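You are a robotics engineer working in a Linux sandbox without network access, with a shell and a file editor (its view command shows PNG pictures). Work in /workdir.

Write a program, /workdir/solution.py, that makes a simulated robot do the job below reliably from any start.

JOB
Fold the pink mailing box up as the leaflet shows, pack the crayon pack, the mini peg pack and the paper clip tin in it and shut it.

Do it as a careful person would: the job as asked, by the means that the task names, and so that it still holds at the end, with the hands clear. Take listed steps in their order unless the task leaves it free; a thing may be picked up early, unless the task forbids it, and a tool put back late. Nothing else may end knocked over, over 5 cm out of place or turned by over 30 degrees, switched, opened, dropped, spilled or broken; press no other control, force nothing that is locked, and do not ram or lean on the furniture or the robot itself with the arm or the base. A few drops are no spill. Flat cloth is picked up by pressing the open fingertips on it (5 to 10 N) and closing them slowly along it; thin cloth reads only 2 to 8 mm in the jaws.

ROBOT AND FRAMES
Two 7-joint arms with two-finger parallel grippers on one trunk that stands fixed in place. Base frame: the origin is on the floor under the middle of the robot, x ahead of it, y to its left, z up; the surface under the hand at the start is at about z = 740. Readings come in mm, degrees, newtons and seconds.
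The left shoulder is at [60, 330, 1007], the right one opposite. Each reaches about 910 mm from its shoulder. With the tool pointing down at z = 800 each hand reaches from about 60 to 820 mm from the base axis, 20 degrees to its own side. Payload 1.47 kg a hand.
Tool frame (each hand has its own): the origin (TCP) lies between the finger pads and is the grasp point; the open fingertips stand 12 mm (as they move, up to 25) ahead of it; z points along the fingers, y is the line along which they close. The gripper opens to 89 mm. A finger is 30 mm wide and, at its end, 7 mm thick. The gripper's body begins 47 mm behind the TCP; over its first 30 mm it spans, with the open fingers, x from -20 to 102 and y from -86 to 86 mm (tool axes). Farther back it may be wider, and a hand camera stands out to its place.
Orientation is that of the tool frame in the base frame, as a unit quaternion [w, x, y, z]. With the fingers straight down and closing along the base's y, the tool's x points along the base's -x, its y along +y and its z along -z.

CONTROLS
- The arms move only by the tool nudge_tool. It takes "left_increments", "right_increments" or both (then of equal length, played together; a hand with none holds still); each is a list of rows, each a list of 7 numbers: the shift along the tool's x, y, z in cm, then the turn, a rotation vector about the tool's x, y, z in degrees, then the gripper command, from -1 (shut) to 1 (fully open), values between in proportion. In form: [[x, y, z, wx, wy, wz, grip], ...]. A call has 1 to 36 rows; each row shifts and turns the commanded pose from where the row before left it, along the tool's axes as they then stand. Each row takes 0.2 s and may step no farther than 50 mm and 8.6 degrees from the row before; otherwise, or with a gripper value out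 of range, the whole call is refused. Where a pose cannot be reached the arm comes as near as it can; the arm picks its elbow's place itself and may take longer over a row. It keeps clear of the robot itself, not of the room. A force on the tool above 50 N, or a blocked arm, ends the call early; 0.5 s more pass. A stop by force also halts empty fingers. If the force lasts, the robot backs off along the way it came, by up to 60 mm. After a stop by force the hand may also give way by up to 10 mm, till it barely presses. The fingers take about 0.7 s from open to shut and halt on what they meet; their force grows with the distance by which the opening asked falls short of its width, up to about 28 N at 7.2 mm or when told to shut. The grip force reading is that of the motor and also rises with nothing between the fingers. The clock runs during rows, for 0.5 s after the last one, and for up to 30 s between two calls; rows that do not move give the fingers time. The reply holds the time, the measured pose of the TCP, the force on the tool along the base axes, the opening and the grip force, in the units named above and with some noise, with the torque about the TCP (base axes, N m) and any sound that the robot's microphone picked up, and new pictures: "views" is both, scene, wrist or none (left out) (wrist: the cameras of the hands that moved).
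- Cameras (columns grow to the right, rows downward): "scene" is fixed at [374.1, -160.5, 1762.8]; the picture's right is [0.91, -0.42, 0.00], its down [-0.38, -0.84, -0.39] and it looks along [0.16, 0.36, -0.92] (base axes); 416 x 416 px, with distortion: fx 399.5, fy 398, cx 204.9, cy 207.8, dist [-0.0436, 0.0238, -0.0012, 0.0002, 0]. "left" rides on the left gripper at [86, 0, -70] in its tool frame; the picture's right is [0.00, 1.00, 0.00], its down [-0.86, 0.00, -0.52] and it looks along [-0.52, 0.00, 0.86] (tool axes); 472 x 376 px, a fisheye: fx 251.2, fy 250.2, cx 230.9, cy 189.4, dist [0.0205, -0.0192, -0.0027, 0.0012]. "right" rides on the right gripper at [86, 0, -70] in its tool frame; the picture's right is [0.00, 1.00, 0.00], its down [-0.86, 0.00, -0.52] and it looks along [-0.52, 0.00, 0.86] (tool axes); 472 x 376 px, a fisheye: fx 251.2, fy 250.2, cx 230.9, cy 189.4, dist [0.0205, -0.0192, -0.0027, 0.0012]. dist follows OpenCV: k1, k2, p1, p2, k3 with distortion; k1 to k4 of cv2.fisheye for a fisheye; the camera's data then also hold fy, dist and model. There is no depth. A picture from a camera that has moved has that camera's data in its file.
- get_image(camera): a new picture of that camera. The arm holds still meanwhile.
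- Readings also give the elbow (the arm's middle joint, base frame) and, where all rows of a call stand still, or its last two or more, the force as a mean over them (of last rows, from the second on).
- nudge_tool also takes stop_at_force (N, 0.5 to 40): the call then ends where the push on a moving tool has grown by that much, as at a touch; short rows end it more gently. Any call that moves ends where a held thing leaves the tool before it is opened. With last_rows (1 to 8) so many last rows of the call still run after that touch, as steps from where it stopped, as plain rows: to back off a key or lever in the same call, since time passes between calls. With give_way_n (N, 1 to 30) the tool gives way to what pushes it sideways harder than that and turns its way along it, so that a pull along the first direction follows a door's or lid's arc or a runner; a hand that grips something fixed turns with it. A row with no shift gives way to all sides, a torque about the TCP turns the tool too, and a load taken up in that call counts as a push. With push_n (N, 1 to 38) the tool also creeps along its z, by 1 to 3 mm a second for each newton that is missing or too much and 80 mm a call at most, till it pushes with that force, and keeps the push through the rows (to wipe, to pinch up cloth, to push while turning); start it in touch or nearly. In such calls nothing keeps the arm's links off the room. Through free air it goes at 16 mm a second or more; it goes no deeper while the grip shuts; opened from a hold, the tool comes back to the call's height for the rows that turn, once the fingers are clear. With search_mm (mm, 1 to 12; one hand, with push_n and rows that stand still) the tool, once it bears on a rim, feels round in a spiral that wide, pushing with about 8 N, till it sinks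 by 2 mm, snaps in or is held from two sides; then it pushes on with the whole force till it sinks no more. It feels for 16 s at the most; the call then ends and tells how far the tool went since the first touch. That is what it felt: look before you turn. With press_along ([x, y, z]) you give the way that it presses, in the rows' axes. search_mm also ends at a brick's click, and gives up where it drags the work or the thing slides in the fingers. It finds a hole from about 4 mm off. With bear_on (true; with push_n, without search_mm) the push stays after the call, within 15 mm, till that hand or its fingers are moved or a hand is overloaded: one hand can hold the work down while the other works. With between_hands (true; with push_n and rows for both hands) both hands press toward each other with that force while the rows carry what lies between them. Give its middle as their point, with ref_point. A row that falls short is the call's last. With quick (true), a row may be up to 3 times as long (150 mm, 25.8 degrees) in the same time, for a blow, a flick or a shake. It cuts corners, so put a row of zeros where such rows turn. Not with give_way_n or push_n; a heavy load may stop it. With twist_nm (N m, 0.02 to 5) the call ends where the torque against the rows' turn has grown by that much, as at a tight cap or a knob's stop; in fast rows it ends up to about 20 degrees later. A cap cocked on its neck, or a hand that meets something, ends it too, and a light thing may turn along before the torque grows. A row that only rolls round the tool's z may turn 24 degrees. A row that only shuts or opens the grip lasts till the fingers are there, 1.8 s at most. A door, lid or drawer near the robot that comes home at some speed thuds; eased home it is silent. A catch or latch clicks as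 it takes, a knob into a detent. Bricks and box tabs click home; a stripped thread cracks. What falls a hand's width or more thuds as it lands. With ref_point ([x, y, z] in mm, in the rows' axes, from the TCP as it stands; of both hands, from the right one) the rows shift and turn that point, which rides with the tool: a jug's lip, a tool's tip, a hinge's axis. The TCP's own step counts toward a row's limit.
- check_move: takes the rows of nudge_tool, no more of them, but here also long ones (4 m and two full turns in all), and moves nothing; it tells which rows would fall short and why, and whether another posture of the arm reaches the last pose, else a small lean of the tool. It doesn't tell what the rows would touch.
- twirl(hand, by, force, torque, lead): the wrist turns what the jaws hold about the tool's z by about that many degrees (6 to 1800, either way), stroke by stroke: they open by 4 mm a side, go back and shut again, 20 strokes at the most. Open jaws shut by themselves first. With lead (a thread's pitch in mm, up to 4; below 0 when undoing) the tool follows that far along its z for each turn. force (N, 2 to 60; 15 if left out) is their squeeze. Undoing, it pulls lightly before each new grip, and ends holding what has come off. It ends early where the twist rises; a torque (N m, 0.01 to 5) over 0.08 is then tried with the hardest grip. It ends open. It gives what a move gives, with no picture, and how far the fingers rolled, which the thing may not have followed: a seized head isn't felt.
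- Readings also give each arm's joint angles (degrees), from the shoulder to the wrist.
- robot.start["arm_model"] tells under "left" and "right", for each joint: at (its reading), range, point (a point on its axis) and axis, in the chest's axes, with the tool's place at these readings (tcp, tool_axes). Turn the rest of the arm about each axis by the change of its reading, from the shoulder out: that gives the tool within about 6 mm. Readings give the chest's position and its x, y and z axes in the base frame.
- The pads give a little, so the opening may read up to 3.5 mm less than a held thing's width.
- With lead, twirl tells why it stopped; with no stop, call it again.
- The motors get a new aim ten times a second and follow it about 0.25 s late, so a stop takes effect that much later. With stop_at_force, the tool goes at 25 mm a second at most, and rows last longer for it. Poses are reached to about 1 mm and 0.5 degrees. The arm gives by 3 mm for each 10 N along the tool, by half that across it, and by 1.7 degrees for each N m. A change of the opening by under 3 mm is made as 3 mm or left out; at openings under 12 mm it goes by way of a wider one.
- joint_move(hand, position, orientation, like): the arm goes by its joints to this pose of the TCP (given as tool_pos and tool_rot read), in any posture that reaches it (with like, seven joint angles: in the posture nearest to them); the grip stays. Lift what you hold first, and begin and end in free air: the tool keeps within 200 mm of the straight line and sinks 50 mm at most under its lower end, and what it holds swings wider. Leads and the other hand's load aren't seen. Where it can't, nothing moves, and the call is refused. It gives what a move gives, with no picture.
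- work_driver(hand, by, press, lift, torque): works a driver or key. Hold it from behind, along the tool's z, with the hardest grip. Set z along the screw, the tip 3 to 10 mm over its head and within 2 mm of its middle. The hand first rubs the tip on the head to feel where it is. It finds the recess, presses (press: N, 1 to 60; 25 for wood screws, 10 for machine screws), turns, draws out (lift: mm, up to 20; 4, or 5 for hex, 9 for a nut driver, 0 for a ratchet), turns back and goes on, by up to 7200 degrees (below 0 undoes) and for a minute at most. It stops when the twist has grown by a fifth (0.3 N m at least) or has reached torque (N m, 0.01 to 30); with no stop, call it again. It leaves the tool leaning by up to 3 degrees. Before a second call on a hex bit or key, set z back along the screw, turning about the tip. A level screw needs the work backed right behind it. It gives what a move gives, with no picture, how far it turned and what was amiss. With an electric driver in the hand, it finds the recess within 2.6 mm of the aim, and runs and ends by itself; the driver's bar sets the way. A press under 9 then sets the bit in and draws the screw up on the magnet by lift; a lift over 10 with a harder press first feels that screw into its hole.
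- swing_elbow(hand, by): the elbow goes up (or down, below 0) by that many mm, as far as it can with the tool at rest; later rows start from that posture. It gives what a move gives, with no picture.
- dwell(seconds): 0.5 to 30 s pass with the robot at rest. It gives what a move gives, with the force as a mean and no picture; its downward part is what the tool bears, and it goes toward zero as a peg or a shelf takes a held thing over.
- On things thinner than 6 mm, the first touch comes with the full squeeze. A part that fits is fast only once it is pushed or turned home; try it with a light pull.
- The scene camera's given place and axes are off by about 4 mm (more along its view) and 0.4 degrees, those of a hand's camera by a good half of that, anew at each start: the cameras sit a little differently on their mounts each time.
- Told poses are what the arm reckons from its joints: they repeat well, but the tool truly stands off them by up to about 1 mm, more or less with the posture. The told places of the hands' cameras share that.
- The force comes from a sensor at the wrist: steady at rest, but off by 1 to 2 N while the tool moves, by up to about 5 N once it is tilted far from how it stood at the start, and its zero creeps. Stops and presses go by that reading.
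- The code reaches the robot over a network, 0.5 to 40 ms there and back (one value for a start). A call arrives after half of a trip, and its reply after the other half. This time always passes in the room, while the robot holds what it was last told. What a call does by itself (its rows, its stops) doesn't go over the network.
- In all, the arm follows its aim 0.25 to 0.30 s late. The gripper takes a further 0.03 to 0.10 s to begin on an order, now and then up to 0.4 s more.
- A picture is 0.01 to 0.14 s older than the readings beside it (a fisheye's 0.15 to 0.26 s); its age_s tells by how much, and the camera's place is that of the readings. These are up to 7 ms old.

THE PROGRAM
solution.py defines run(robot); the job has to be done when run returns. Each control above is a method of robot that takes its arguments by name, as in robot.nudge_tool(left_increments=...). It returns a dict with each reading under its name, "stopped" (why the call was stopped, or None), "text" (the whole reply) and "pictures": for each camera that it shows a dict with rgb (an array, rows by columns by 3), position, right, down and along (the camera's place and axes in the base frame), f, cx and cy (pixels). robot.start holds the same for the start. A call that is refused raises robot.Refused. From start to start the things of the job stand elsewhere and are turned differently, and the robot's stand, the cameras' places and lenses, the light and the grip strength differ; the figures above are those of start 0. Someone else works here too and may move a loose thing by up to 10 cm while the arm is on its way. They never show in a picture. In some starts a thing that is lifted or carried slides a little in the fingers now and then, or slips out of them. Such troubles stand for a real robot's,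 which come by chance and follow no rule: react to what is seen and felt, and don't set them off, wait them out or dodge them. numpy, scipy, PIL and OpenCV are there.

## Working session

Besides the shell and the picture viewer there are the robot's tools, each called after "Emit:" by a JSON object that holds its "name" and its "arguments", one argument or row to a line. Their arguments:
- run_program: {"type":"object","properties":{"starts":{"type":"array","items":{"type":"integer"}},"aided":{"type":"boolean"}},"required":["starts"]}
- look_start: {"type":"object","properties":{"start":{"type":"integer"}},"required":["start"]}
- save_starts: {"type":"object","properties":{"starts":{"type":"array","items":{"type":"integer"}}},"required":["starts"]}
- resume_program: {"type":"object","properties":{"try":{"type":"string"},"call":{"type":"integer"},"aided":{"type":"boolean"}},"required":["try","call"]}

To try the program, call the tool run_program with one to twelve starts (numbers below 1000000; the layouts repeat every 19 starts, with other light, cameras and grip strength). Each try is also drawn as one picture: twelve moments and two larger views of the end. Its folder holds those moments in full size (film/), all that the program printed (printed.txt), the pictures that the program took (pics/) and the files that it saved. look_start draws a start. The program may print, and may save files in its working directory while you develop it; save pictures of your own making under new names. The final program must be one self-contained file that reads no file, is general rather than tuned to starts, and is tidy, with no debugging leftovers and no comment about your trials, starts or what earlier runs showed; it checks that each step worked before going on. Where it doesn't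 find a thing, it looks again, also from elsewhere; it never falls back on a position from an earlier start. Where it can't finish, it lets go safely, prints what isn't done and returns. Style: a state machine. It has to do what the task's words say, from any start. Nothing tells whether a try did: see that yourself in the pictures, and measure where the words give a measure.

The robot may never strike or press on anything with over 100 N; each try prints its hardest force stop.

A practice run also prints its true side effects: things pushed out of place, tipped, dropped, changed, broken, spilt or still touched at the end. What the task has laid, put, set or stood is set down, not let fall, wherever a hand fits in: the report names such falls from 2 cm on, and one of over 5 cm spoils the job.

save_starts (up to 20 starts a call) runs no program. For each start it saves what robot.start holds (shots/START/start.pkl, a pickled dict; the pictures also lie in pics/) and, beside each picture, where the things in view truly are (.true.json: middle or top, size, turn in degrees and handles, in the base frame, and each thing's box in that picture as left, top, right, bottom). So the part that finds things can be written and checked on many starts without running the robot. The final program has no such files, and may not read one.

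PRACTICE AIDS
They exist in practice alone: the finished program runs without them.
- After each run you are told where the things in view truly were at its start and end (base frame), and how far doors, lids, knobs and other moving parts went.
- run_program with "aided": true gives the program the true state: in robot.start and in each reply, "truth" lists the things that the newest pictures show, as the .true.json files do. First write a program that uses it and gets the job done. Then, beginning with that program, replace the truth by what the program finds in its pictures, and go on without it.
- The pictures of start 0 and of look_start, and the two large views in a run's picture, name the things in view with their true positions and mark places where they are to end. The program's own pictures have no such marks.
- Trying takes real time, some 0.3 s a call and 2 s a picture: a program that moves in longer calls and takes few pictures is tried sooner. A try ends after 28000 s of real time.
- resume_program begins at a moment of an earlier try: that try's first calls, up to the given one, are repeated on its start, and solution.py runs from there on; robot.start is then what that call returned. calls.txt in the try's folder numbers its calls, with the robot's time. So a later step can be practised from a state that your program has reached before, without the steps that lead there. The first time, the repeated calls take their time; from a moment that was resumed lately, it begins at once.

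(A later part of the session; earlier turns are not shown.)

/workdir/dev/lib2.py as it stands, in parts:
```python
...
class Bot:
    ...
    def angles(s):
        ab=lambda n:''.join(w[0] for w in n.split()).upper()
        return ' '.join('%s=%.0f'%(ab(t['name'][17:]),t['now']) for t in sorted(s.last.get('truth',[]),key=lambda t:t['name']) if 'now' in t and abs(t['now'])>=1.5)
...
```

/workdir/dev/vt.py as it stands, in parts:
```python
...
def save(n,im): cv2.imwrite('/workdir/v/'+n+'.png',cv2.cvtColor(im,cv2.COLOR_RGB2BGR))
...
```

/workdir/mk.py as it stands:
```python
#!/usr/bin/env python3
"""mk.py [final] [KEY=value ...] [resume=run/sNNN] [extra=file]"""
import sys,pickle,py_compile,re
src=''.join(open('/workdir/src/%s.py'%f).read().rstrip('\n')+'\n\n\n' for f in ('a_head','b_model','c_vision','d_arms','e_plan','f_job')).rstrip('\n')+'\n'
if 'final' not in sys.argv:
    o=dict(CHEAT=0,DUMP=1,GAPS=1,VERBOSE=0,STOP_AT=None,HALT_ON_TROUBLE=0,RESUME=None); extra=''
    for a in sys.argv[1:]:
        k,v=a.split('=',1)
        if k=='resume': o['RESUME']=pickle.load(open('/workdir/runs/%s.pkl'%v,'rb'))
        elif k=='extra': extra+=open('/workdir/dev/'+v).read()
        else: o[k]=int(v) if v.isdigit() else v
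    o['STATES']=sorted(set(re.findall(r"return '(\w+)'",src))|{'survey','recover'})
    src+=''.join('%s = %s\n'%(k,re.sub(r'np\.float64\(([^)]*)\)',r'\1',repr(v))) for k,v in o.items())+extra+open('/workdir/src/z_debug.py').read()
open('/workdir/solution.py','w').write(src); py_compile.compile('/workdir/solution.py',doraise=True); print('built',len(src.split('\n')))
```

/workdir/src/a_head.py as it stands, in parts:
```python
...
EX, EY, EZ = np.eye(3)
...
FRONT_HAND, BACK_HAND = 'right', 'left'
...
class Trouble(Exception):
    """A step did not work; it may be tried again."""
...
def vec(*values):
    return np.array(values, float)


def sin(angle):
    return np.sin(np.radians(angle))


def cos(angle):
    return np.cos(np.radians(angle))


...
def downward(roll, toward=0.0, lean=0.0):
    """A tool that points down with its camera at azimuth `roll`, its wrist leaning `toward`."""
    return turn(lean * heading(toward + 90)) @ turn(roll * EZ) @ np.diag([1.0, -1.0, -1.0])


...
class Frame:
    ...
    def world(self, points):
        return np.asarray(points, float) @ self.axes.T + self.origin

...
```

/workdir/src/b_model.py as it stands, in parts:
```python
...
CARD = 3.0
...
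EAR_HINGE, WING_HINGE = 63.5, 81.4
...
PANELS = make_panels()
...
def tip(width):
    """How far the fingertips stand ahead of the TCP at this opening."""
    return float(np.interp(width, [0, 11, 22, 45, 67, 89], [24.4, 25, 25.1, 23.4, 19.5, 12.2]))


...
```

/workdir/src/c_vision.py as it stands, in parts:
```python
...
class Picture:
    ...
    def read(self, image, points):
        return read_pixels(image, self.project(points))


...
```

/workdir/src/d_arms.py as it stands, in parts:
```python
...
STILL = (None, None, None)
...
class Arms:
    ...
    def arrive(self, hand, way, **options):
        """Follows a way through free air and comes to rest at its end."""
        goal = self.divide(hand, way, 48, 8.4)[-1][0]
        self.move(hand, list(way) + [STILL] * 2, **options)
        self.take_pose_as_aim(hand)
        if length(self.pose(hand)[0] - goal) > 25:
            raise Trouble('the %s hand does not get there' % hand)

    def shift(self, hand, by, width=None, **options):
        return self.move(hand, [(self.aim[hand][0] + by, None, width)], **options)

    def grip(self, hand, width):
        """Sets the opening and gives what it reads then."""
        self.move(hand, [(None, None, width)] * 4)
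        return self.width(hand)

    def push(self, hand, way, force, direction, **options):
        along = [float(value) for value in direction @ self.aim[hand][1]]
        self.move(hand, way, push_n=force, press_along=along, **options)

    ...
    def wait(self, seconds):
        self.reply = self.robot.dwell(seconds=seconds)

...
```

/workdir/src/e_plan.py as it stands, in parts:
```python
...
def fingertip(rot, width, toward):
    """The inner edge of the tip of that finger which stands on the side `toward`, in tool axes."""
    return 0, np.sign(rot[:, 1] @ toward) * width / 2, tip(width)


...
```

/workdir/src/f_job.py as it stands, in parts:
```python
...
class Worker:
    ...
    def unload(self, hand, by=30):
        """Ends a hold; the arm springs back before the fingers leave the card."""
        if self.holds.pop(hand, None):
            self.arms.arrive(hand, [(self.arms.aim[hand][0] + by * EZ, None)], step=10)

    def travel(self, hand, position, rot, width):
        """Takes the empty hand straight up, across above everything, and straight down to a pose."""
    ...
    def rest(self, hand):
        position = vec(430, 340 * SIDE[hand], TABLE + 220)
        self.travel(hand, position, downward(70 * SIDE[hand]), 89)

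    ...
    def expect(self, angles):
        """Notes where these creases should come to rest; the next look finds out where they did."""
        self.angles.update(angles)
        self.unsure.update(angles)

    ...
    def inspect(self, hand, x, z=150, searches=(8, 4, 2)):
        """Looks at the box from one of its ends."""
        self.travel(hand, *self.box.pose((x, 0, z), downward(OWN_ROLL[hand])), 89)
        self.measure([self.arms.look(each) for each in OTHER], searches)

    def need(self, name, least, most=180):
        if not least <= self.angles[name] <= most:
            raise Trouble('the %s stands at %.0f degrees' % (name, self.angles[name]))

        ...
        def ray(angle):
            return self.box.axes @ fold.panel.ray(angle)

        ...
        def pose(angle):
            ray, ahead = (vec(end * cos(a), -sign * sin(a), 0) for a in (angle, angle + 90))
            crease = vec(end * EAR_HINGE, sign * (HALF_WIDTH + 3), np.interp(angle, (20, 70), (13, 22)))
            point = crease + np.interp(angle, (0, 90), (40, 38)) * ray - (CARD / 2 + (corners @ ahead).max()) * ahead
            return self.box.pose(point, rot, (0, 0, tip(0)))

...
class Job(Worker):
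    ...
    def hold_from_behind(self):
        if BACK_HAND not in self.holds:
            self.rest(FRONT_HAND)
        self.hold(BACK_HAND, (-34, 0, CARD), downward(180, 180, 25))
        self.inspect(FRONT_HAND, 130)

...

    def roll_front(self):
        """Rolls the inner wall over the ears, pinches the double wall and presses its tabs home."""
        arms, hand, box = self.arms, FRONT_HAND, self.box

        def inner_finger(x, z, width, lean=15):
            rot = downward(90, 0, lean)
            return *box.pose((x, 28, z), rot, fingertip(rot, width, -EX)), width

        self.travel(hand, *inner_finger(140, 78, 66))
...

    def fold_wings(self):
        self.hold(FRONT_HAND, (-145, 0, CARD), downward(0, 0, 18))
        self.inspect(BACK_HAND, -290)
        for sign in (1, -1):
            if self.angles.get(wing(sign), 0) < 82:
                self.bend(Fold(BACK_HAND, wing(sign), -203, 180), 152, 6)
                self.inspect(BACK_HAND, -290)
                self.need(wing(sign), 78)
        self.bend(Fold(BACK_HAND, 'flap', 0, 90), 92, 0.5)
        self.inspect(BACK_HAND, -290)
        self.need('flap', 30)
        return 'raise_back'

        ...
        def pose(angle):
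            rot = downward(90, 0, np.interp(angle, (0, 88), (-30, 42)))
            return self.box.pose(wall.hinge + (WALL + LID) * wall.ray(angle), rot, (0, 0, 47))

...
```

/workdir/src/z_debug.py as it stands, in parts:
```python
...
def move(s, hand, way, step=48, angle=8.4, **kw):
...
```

```bash
cd /workdir && python3 - <<'EOF'
s=open('src/f_job.py').read()
def rep(a,b):
    global s
    assert s.count(a)>=1,a
    s=s.replace(a,b)
a=s.index("    def roll_front(self):")
b=s.index("    def fold_wings(self):")
s=s[:a]+'''    def press_back_ears(self):
        """Draws both sides upright by their back ears; that lowers the front ears out of the way."""
        poses = [(*self.box.pose((-65, 0, z), downward(180, 180, 10), (0, 0, tip(width))), width)
                 for z, width in ((85, 89), (66, 89), (55, 82), (47, 72), (41, 62))]
        self.unload(BACK_HAND)
        self.arms.move(BACK_HAND, [self.box.pose((-40, 0, 85), downward(180, 180, 25), (0, 0, tip(0))), *poses[:2]])
        self.arms.move(BACK_HAND, self.arms.opening_evenly(poses[1:], 4), step=3)

    def roll_front(self):
        """Rolls the inner wall over the ears and pinches the double wall."""
        arms, hand = self.arms, FRONT_HAND

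        def inner_finger(x, z, width, lean=15):
            rot = downward(90, 0, lean)
            return *self.box.pose((x, 28, z), rot, fingertip(rot, width, -EX)), width

        if BACK_HAND not in self.holds:
            self.hold_from_behind()
        self.travel(hand, *inner_finger(140, 78, 66))
        sweep = [inner_finger(x, z, 66) for x, z in ((112, 80), (85, 88), (60, 86), (42, 78), (30, 66), (25, 54))]
        arms.move(hand, sweep + [inner_finger(25, 54, width) for width in (60, 54, 48)], step=8)
        self.press_back_ears()
        for angle in range(20, 91, 10):
            lean = np.interp(angle, (10, 60), (15, 0))
            x, z = 62 - 39 * cos(angle) - 1.5 * sin(angle), 59 - 39 * sin(angle) + 1.5 * cos(angle)
            arms.move(hand, [inner_finger(x, z, max(13, (70.5 - x) / cos(lean)), lean)] * 2, step=4)
            for _ in range(6):
                if arms.force(hand)[2] > 22:
                    arms.wait(1)
        if arms.width(hand) > 24:
            raise Trouble('the inner wall does not go down')
        arms.move(hand, [self.box.pose((EAR_HINGE, 28, 20), downward(90, 90, 20), (0, 0, tip(0)))], angle=5)
        arms.grip(hand, 8)
        return 'lock_front'

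    def lock_front(self):
        """Presses on the top of the pinched wall till its tabs click into the bottom."""
        arms, hand = self.arms, BACK_HAND
        top, rot = self.box.pose((63, -42, 62), downward(180, -150, 22), (0, 0, tip(0)))
        arms.shift(hand, 45 * EZ, step=10)
        arms.arrive(hand, [(*self.box.pose((-40, -20, 85), downward(180, 180, 25), (0, 0, tip(0))), 0), STILL, STILL,
                           (top + 12 * EZ, rot)])
        arms.move(hand, [(top - 10 * EZ, rot)], step=3, stop_at_force=3)
        arms.shift(FRONT_HAND, -3 * EZ)
        clicks = 0
        for force in (8, 14, 20, 26, 32, 38):
            if clicks < 2:
                arms.push(hand, [STILL] * 4, force, -EZ, bear_on=True)
                clicks += arms.reply['text'].count('click')
        arms.move(hand, [(top + 35 * EZ, rot)], step=10)
        arms.arrive(hand, [(self.box.world((-50, -40, 135)), rot)])
        arms.grip(FRONT_HAND, 40)
        self.angles.update({'wall top': 80, 'inner wall': 100})
        self.expect({'front wall': 90})
        self.rest(hand)
        self.inspect(FRONT_HAND, 130)
        self.need('front wall', 82)
        return 'fold_wings'

'''+s[b:]
rep('''                 for z, width in ((85, 89), (66, 89), (55, 82), (47, 72), (41, 62))]''','''                 for z, width in [(85, 89), *zip(np.linspace(66, 41, 10), np.linspace(89, 62, 10))]]''')
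rep("self.arms.opening_evenly(poses[1:], 4), step=3)","poses[2:] + [STILL] * 2)")
open('src/f_job.py','w').write(s)
EOF
./mk.py CHEAT=1 HALT_ON_TROUBLE=1 VERBOSE=1 STOP_AT=fold_wings resume=045_start2/s176
```

```text
built 1672
```

Emit:
{"name": "resume_program", "arguments": {
  "try": "045_start2",
  "call": 176,
  "aided": true
}}

```text
start 2: the program ran to its end; ended at 393 s after 13 calls; force stops 0; side effects: parcel front is still touched; parcel roll is still touched; parcel right back ear is still touched; parcel left back ear is still touched; parcel inner is still touched; picture: runs/047_start2/film.png
truly, at the start (base frame, mm): pink mailing box middle [573.0, 132.0, 741.0], turned 7.0 degrees; crayon pack middle [728.0, -230.0, 748.0], turned -30.0 degrees; pink mailing box inside top [573.0, 134.0, 743.0], turned 7.0 degrees; mini peg pack middle [802.0, 112.0, 748.0], turned 176.0 degrees; paper clip tin middle [769.0, -43.0, 748.0], turned 158.0 degrees; pink mailing box left back ear middle [449.0, 210.0, 741.0], turned to 0.0 degrees (shut 90.0, open 0.0); pink mailing box left side middle [461.0, 118.0, 741.0], turned to -0.0 degrees (shut 90.0, open 0.0); pink mailing box left front ear middle [472.0, 26.0, 741.0], turned to -0.0 degrees (shut 90.0, open 0.0); pink mailing box left lid wing middle [449.0, 303.0, 741.0], turned to 0.0 degrees (shut 90.0, open 0.0); pink mailing box back wall middle [561.0, 225.0, 741.0], turned to -0.0 degrees (shut 90.0, open 0.0); pink mailing box inner wall middle [592.0, -19.0, 741.0], turned to -0.0 degrees (shut 90.0, open 0.0); pink mailing box wall top middle [588.0, 10.0, 741.0], turned to -0.0 degrees (shut 90.0, open 0.0); pink mailing box front wall middle [584.0, 40.0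, 741.0], turned to -0.0 degrees (shut 90.0, open 0.0); pink mailing box lid middle [550.0, 312.0, 741.0], turned to -0.0 degrees (shut 90.0, open 0.0); pink mailing box right back ear middle [674.0, 238.0, 741.0], turned to 0.0 degrees (shut 90.0, open 0.0); pink mailing box right side middle [685.0, 146.0, 741.0], turned to -0.0 degrees (shut 90.0, open 0.0)
truly, at the end (base frame, mm): pink mailing box middle [471.0, -47.0, 741.0], turned -2.0 degrees; crayon pack middle [728.0, -230.0, 748.0], turned -30.0 degrees; pink mailing box inside top [472.0, -46.0, 743.0], turned -2.0 degrees; mini peg pack middle [802.0, 112.0, 748.0], turned 176.0 degrees; paper clip tin middle [769.0, -43.0, 748.0], turned 158.0 degrees; pink mailing box wall top middle [469.0, -121.0, 798.0], turned to 10.7 degrees (shut 90.0, open 0.0); pink mailing box right front ear middle [526.0, -112.0, 767.0], turned to 89.8 degrees (shut 90.0, open 0.0); pink mailing box inner wall middle [470.0, -95.0, 799.0], turned to 90.8 degrees (shut 90.0, open 0.0); pink mailing box front wall middle [469.0, -118.0, 768.0], turned to 82.0 degrees (shut 90.0, open 0.0); pink mailing box right back ear middle [530.0, 16.0, 767.0], turned to 86.1 degrees (shut 90.0, open 0.0); pink mailing box back wall middle [474.0, 46.0, 742.0], turned to 0.1 degrees (shut 90.0, open 0.0); pink mailing box left back ear middle [417.0, 20.0, 767.0], turned to 85.5 degrees (shut 90.0, open 0.0); pink mailing box left front ear middle [413.0, -109.0, 767.0], turned to 89.3 degrees (shut 90.0, open 0.0); pink mailing box right side middle [557.0, -50.0, 768.0], turned to 91.9 degrees (shut 90.0, open 0.0); pink mailing box left side middle [386.0, -45.0, 768.0], turned to 91.3 degrees (shut 90.0, open 0.0); pink mailing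 box lid middle [477.0, 134.0, 742.0], turned to -0.1 degrees (shut 90.0, open 0.0)
truly, parts that move: pink mailing box left back ear turns from 90 (shut) to 0 (open) degrees: 0 at the start, 0 to 147.5 on the way, 85.5 at the end; pink mailing box left side turns from 90 (shut) to 0 (open) degrees: -0 at the start, -0 to 91.3 on the way, 91.3 at the end; pink mailing box left front ear turns from 90 (shut) to 0 (open) degrees: -0 at the start, -0 to 146.3 on the way, 89.3 at the end; pink mailing box left lid wing turns from 90 (shut) to 0 (open) degrees: 0 at the start, 0 to 0 on the way, 0 at the end; pink mailing box back wall turns from 90 (shut) to 0 (open) degrees: -0 at the start, -0 to 0.3 on the way, 0.1 at the end; pink mailing box inner wall turns from 90 (shut) to 0 (open) degrees: -0 at the start, -0 to 90.8 on the way, 90.8 at the end; pink mailing box wall top turns from 90 (shut) to 0 (open) degrees: -0 at the start, -0 to 15.3 on the way, 10.7 at the end; pink mailing box front wall turns from 90 (shut) to 0 (open) degrees: -0 at the start, -0.2 to 90.5 on the way, 82 at the end
189 END roll_front t=392 S+=92 S-=91 FE+=90 FE-=89 BE+=86 BE-=86 FW=82 WT=11 IW=91
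```

```bash
cd /workdir && cat runs/047*/log.txt | cut -c1-150
```

```text
176 == roll_front t=368 S+=80 S-=75 FE+=85 FE-=85 BE+=86 BE-=86 FW=47 WT=3 IW=20
177      r [176.7  28.3  88.3] off 0 F [-0.3 -0.4 -0.1] w 66.0 S+=80 S-=75 FE+=85 FE-=85 BE+=86 BE-=86 FW=47 WT=3 IW=20
178      r [53.8 28.3 72.7] off 3 F [ 0.6 -0.1  4.5] w 51.1 S+=79 S-=76 FE+=89 FE-=93 BE+=86 BE-=86 FW=88 WT=13 IW=62
179      l [-47.2  -4.4  42.8] off 18 F [-0.9  0.1 -0.5] w 0.0 S+=79 S-=76 FE+=89 FE-=93 BE+=86 BE-=86 FW=89 WT=13 IW=62
180      l [-66.9  -0.1  77.8] off 0 F [-0.5 -0.5 -0.5] w 88.7 S+=79 S-=76 FE+=89 FE-=93 BE+=86 BE-=86 FW=89 WT=13 IW=62
181      l [-68.6   0.6  63.6] off 3 F [-0.8  0.2  3.5] w 62.3 S+=92 S-=91 FE+=90 FE-=90 BE+=86 BE-=85 FW=89 WT=13 IW=62
182      r [52.2 28.7 69. ] off 4 F [ 1.  -1.5  7.2] w 49.9 S+=92 S-=91 FE+=90 FE-=90 BE+=86 BE-=85 FW=90 WT=14 IW=66
183      r [52.5 29.4 65.4] off 5 F [ 1.4 -2.2  8.3] w 47.1 S+=92 S-=91 FE+=90 FE-=90 BE+=86 BE-=85 FW=90 WT=14 IW=72
184      r [52.9 29.7 61.1] off 5 F [ 2.7 -1.6  8.5] w 44.0 S+=92 S-=91 FE+=90 FE-=90 BE+=86 BE-=85 FW=90 WT=14 IW=78
185      r [54.1 29.9 58.3] off 5 F [ 2.5 -0.7  8.9] w 40.9 S+=92 S-=91 FE+=90 FE-=90 BE+=86 BE-=85 FW=90 WT=12 IW=82
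186      r [56.3 30.  55.8] off 6 F [ 4.8 -1.4 10.5] w 35.6 S+=92 S-=91 FE+=90 FE-=90 BE+=86 BE-=85 FW=90 WT=9 IW=75
187      r [58.1 29.9 54.9] off 7 F [ 2.7 -0.3 11.3] w 34.1 S+=92 S-=91 FE+=90 FE-=90 BE+=86 BE-=86 FW=89 WT=10 IW=79
188      r [60.3 29.9 52.3] off 7 F [ 0.9 -1.1 10.1] w 33.5 S+=92 S-=91 FE+=90 FE-=90 BE+=86 BE-=86 FW=87 WT=11 IW=83
189      r [65.4 30.1 50.3] off 6 F [ 1.3 -0.3  8.6] w 33.2 S+=92 S-=91 FE+=90 FE-=89 BE+=86 BE-=86 FW=82 WT=11 IW=91
189 TROUBLE roll_front the inner wall does not go down
189 END roll_front t=392 S+=92 S-=91 FE+=90 FE-=89 BE+=86 BE-=86 FW=82 WT=11 IW=91
```

```bash
cd /workdir && python3 -c "
from PIL import Image
im=Image.open('runs/047_start2/film.png').crop((640,600,1280,1000)); im.resize((1024,640)).save('v/a.png')"
```

```text
(no output)
```

View /workdir/v/a.png

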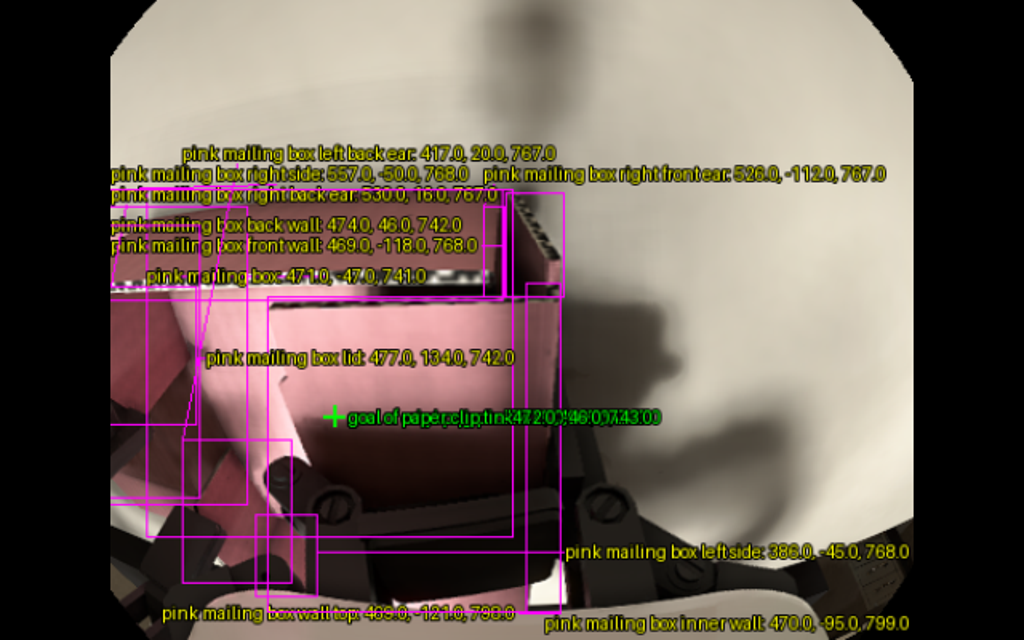

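```bash
cd /workdir && python3 - <<'EOF'
s=open('src/f_job.py').read()
a=s.index("        def inner_finger(x, z, width, lean=15):")
b=s.index("        if arms.width(hand) > 24:")
s=s[:a]+'''        def straddling(point, lean, width):
            rot = downward(90, 0, lean)
            return *self.box.pose((point[0], 28, point[2]), rot, fingertip(rot, width, -EX)), width

        def rolling(angle, off=0):
            """A fingertip gives way to a push on its back, so the hand leans to take the card on its pad."""
            hinge = vec(np.interp(angle, (120, 200), (65, 62)), 0, np.interp(angle, (120, 200), (62, 59)))
            point = hinge + np.interp(angle, (120, 200), (41, 38)) * wall.ray(angle) + CARD / 2 * wall.ray(angle - 90)
            lean, outer = np.interp(angle, (130, 190, 240), (50, 22, 0)), np.interp(angle, (180, 200), (76, 70.5))
            return straddling(point + off * EX, lean, max(13, (outer - point[0]) / cos(lean)))

        if BACK_HAND not in self.holds:
            self.hold_from_behind()
        if self.angles['inner wall'] < 45:
            way = [straddling(wall.hinge + 97 * wall.ray(angle), 50, 50) for angle in range(38, 91, 13)]
            way += [rolling(angle) for angle in (125, 135, 145)]
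        else:
            way = [rolling(155, 55)]
        self.travel(hand, *way[0])
        arms.move(hand, way + [rolling(angle) for angle in range(155, 186, 10)], step=8)
        self.press_back_ears()
        for angle in range(200, 271, 10):
            arms.move(hand, [rolling(angle)] * 2, step=4)
            for _ in range(6):
                if arms.force(hand)[2] > 22:
                    arms.wait(1)
'''+s[b:]
s=s.replace('''pinches the double wall."""
        arms, hand = self.arms, FRONT_HAND''','''pinches the double wall."""
        arms, hand, wall = self.arms, FRONT_HAND, PANELS['front wall']''')
open('src/f_job.py','w').write(s)
EOF
./mk.py CHEAT=1 HALT_ON_TROUBLE=1 VERBOSE=1 STOP_AT=fold_wings resume=045_start2/s176
```

```text
built 1681
```

Emit:
{"name": "resume_program", "arguments": {
  "try": "045_start2",
  "call": 176,
  "aided": true
}}

```text
start 2: the program ran to its end; ended at 424 s after 33 calls; force stops 0; side effects: none; picture: runs/048_start2/film.png
truly, at the start (base frame, mm): pink mailing box middle [573.0, 132.0, 741.0], turned 7.0 degrees; crayon pack middle [728.0, -230.0, 748.0], turned -30.0 degrees; pink mailing box inside top [573.0, 134.0, 743.0], turned 7.0 degrees; mini peg pack middle [802.0, 112.0, 748.0], turned 176.0 degrees; paper clip tin middle [769.0, -43.0, 748.0], turned 158.0 degrees; pink mailing box left back ear middle [449.0, 210.0, 741.0], turned to 0.0 degrees (shut 90.0, open 0.0); pink mailing box left side middle [461.0, 118.0, 741.0], turned to -0.0 degrees (shut 90.0, open 0.0); pink mailing box left front ear middle [472.0, 26.0, 741.0], turned to -0.0 degrees (shut 90.0, open 0.0); pink mailing box left lid wing middle [449.0, 303.0, 741.0], turned to 0.0 degrees (shut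 90.0, open 0.0); pink mailing box back wall middle [561.0, 225.0, 741.0], turned to -0.0 degrees (shut 90.0, open 0.0); pink mailing box inner wall middle [592.0, -19.0, 741.0], turned to -0.0 degrees (shut 90.0, open 0.0); pink mailing box wall top middle [588.0, 10.0, 741.0], turned to -0.0 degrees (shut 90.0, open 0.0); pink mailing box front wall middle [584.0, 40.0, 741.0], turned to -0.0 degrees (shut 90.0, open 0.0); pink mailing box lid middle [550.0, 312.0, 741.0], turned to -0.0 degrees (shut 90.0, open 0.0); pink mailing box right back ear middle [674.0, 238.0, 741.0], turned to 0.0 degrees (shut 90.0, open 0.0); pink mailing box right side middle [685.0, 146.0, 741.0], turned to -0.0 degrees (shut 90.0, open 0.0)
truly, at the end (base frame, mm): pink mailing box middle [471.0, -50.0, 741.0], turned -2.0 degrees; crayon pack middle [728.0, -230.0, 748.0], turned -30.0 degrees; pink mailing box inside top [471.0, -49.0, 743.0], turned -2.0 degrees; mini peg pack middle [802.0, 112.0, 748.0], turned 176.0 degrees; paper clip tin middle [769.0, -43.0, 748.0], turned 158.0 degrees; pink mailing box wall top middle [469.0, -114.0, 794.0], turned to 93.2 degrees (shut 90.0, open 0.0); pink mailing box front wall middle [468.0, -117.0, 768.0], turned to 89.5 degrees (shut 90.0, open 0.0); pink mailing box inner wall middle [469.0, -110.0, 768.0], turned to 86.0 degrees (shut 90.0, open 0.0); pink mailing box right side middle [557.0, -53.0, 768.0], turned to 91.3 degrees (shut 90.0, open 0.0); pink mailing box left side middle [384.0, -48.0, 768.0], turned to 90.3 degrees (shut 90.0, open 0.0); pink mailing box left back ear middle [415.0, 21.0, 768.0], turned to 78.0 degrees (shut 90.0, open 0.0); pink mailing box right back ear middle [530.0, 17.0, 767.0], turned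 to 77.1 degrees (shut 90.0, open 0.0); pink mailing box lid flap middle [480.0, 214.0, 742.0], turned to 0.1 degrees (shut 90.0, open 0.0); pink mailing box back wall middle [474.0, 43.0, 741.0], turned to -0.0 degrees (shut 90.0, open 0.0); pink mailing box left lid wing middle [375.0, 137.0, 742.0], turned to 0.0 degrees (shut 90.0, open 0.0); pink mailing box lid middle [477.0, 131.0, 741.0], turned to -0.0 degrees (shut 90.0, open 0.0)
truly, parts that move: pink mailing box left back ear turns from 90 (shut) to 0 (open) degrees: 0 at the start, 0 to 85.6 on the way, 78 at the end; pink mailing box left side turns from 90 (shut) to 0 (open) degrees: -0 at the start, -0 to 92 on the way, 90.3 at the end; pink mailing box left front ear turns from 90 (shut) to 0 (open) degrees: -0 at the start, -0 to 90.2 on the way, 89.6 at the end; pink mailing box left lid wing turns from 90 (shut) to 0 (open) degrees: 0 at the start, 0 to 0 on the way, 0 at the end; pink mailing box back wall turns from 90 (shut) to 0 (open) degrees: -0 at the start, -1.8 to 0.3 on the way, -0 at the end; pink mailing box inner wall turns from 90 (shut) to 0 (open) degrees: -0 at the start, -0 to 139.8 on the way, 86 at the end; pink mailing box wall top turns from 90 (shut) to 0 (open) degrees: -0 at the start, -0 to 94.7 on the way, 93.2 at the end; pink mailing box front wall turns from 90 (shut) to 0 (open) degrees: -0 at the start, -0 to 90.6 on the way, 89.5 at the end
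209 END fold_wings t=423 S+=91 S-=90 FE+=90 FE-=90 BE+=77 BE-=78 FW=90 WT=93 IW=86
```

```bash
cd /workdir && cat runs/048*/log.txt | sed 's/BE+=8. BE-=8. //' | cut -c1-130
```

```text
176 == roll_front t=368 S+=80 S-=75 FE+=85 FE-=85 FW=47 WT=3 IW=20
177      r [176.7  28.1  55.9] off 1 F [-2.1 -0.6 -0.4] w 49.9 S+=80 S-=75 FE+=85 FE-=85 FW=47 WT=3 IW=20
178      r [56.3 29.2 70.4] off 5 F [ 0.1 -3.3  6.5] w 56.7 S+=79 S-=77 FE+=90 FE-=90 FW=90 WT=6 IW=84
179      l [-47.7  -4.8  42.4] off 19 F [-0.9  0.2 -0.9] w 0.0 S+=79 S-=78 FE+=89 FE-=89 FW=89 WT=11 IW=83
180      l [-66.6   0.3  78.4] off 1 F [-0.3  0.1 -0.4] w 88.7 S+=79 S-=78 FE+=89 FE-=89 FW=89 WT=11 IW=84
181      l [-67.8   1.6  64. ] off 3 F [-0.2 -0.4  3.4] w 62.9 S+=92 S-=92 FE+=90 FE-=90 FW=88 WT=11 IW=87
182      r [55.2 28.5 62.6] off 1 F [-0.7 -0.7  2.1] w 47.7 S+=92 S-=92 FE+=90 FE-=90 FW=87 WT=12 IW=101
183      r [55.2 28.5 60.7] off 2 F [-0.1 -0.7  2.3] w 43.7 S+=92 S-=92 FE+=90 FE-=90 FW=86 WT=12 IW=109
184      r [54.4 28.9 57. ] off 1 F [ 0.  -0.1  2.2] w 39.1 S+=92 S-=92 FE+=90 FE-=90 FW=84 WT=11 IW=118
185      r [53.1 28.7 56.3] off 4 F [-2.8 -0.3  4.6] w 35.6 S+=92 S-=92 FE+=90 FE-=90 FW=85 WT=10 IW=124
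186     STOP stopped in row 2 (right hand): the held thing left the tool; the commanded pose is now the measured one
187      r [55.5 28.6 52. ] off 1 F [-1. -0.  3.] w 27.9 S+=92 S-=92 FE+=90 FE-=90 FW=89 WT=10 IW=135
188      r [58.2 28.4 49.9] off 1 F [-1.7 -0.4  3.8] w 23.6 S+=92 S-=92 FE+=90 FE-=90 FW=90 WT=11 IW=140
189      r [60.2 28.5 49.2] off 3 F [-2.2 -0.6  5.2] w 21.1 S+=92 S-=92 FE+=90 FE-=90 FW=90 WT=17 IW=138
190      r [65.6 29.  48.2] off 3 F [-1.4  0.1  5.3] w 18.0 S+=92 S-=92 FE+=90 FE-=90 BE+=77 BE-=78 FW=91 WT=27 IW=134
191      r [65.8 37.9 47.8] off 6 F [ 5.3 -2.5 12.9] w 16.7 S+=92 S-=92 FE+=90 FE-=90 BE+=77 BE-=78 FW=91 WT=35 IW=131
192      r [67.3 37.8 46.2] off 5 F [ 6.1 -1.5  9.3] w 13.9 S+=92 S-=92 FE+=90 FE-=90 BE+=77 BE-=78 FW=91 WT=44 IW=128
192 == lock_front t=397 S+=92 S-=92 FE+=90 FE-=90 BE+=77 BE-=78 FW=91 WT=44 IW=128
193      l [-67.7   1.  109.2] off 3 F [-0.3 -0.1 -0.4] w 61.7 S+=92 S-=92 FE+=90 FE-=90 BE+=77 BE-=78 FW=91 WT=50 IW=125
194      l [ 56.  -46.6  97.2] off 1 F [-0.2  0.1 -0.7] w 0.0 S+=92 S-=92 FE+=90 FE-=90 BE+=77 BE-=78 FW=90 WT=53 IW=123
195      l [ 54.8 -46.   82.1] off 8 F [-0.8  0.1  0.7] w 0.0 S+=92 S-=92 FE+=90 FE-=90 BE+=77 BE-=78 FW=90 WT=55 IW=122
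196      r [65.3 37.5 44.6] off 5 F [ 1.6 -2.5  6.9] w 10.5 S+=92 S-=92 FE+=90 FE-=90 BE+=77 BE-=78 FW=90 WT=55 IW=122
197      l [ 56.  -45.9  81.3] off 1 F [-2.5 -3.3  8.6] w 0.0 S+=92 S-=92 FE+=90 FE-=90 BE+=77 BE-=78 FW=90 WT=57 IW=121
198      l [ 56.5 -45.7  81.2] off 1 F [-4.3 -4.6 14.6] w 0.0 S+=92 S-=92 FE+=90 FE-=90 BE+=77 BE-=78 FW=90 WT=59 IW=120
199      l [ 57.  -45.3  80.9] off 1 F [-5.4 -6.1 20.3] w 0.0 S+=92 S-=92 FE+=90 FE-=90 BE+=77 BE-=78 FW=90 WT=60 IW=119
200      l [ 57.8 -45.   80.1] off 1 F [-7.7 -8.1 25.7] w 0.0 S+=92 S-=91 FE+=90 FE-=90 BE+=77 BE-=78 FW=90 WT=67 IW=112
201      l [ 58.9 -44.6  79.8] off 1 F [-8.8 -9.  31.3] w 0.0 S+=92 S-=91 FE+=90 FE-=90 BE+=77 BE-=78 FW=90 WT=69 IW=111
202     heard: click, click
202      l [ 59.1 -44.1  77.3] off 3 F [-10.6 -10.6  37.1] w 0.0 S+=91 S-=90 FE+=90 FE-=90 BE+=77 BE-=78 BW=-2 FW=90 WT=91 IW=89
203      l [ 51.3 -47.8  94.5] off 25 F [-0.4  0.1  0. ] w 0.0 S+=91 S-=90 FE+=90 FE-=90 BE+=77 BE-=78 FW=90 WT=95 IW=86
204      l [-49.5 -39.6 135.8] off 1 F [-0.4  0.3 -0.2] w 0.0 S+=91 S-=90 FE+=90 FE-=90 BE+=77 BE-=78 FW=90 WT=95 IW=86
205      r [65.4 37.4 41.4] off 3 F [ 0.  -0.1  0.1] w 40.0 S+=91 S-=90 FE+=90 FE-=90 BE+=77 BE-=78 FW=90 WT=93 IW=86
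206      l [-387.1  -54.4  219.6] off 1 F [-0.4 -0.1  0.1] w 88.7 S+=91 S-=90 FE+=90 FE-=90 BE+=77 BE-=78 FW=90 WT=93 IW=86
207      r [129.6   0.4 149.8] off 1 F [ 0.6 -0.1  0. ] w 88.7 S+=91 S-=90 FE+=90 FE-=90 BE+=77 BE-=78 FW=90 WT=93 IW=86
209  m01 err [-1.6 -1.1 -0.1] moved [ 2.  -0.5] -0.1 S+ 80/91 S- 76/90 FE+ 85/90 FE- 85/90 BE+ 86/77 BE- 86/78 FW 80/90 WT 80/93 I
209 END fold_wings t=423 S+=91 S-=90 FE+=90 FE-=90 BE+=77 BE-=78 FW=90 WT=93 IW=86
```

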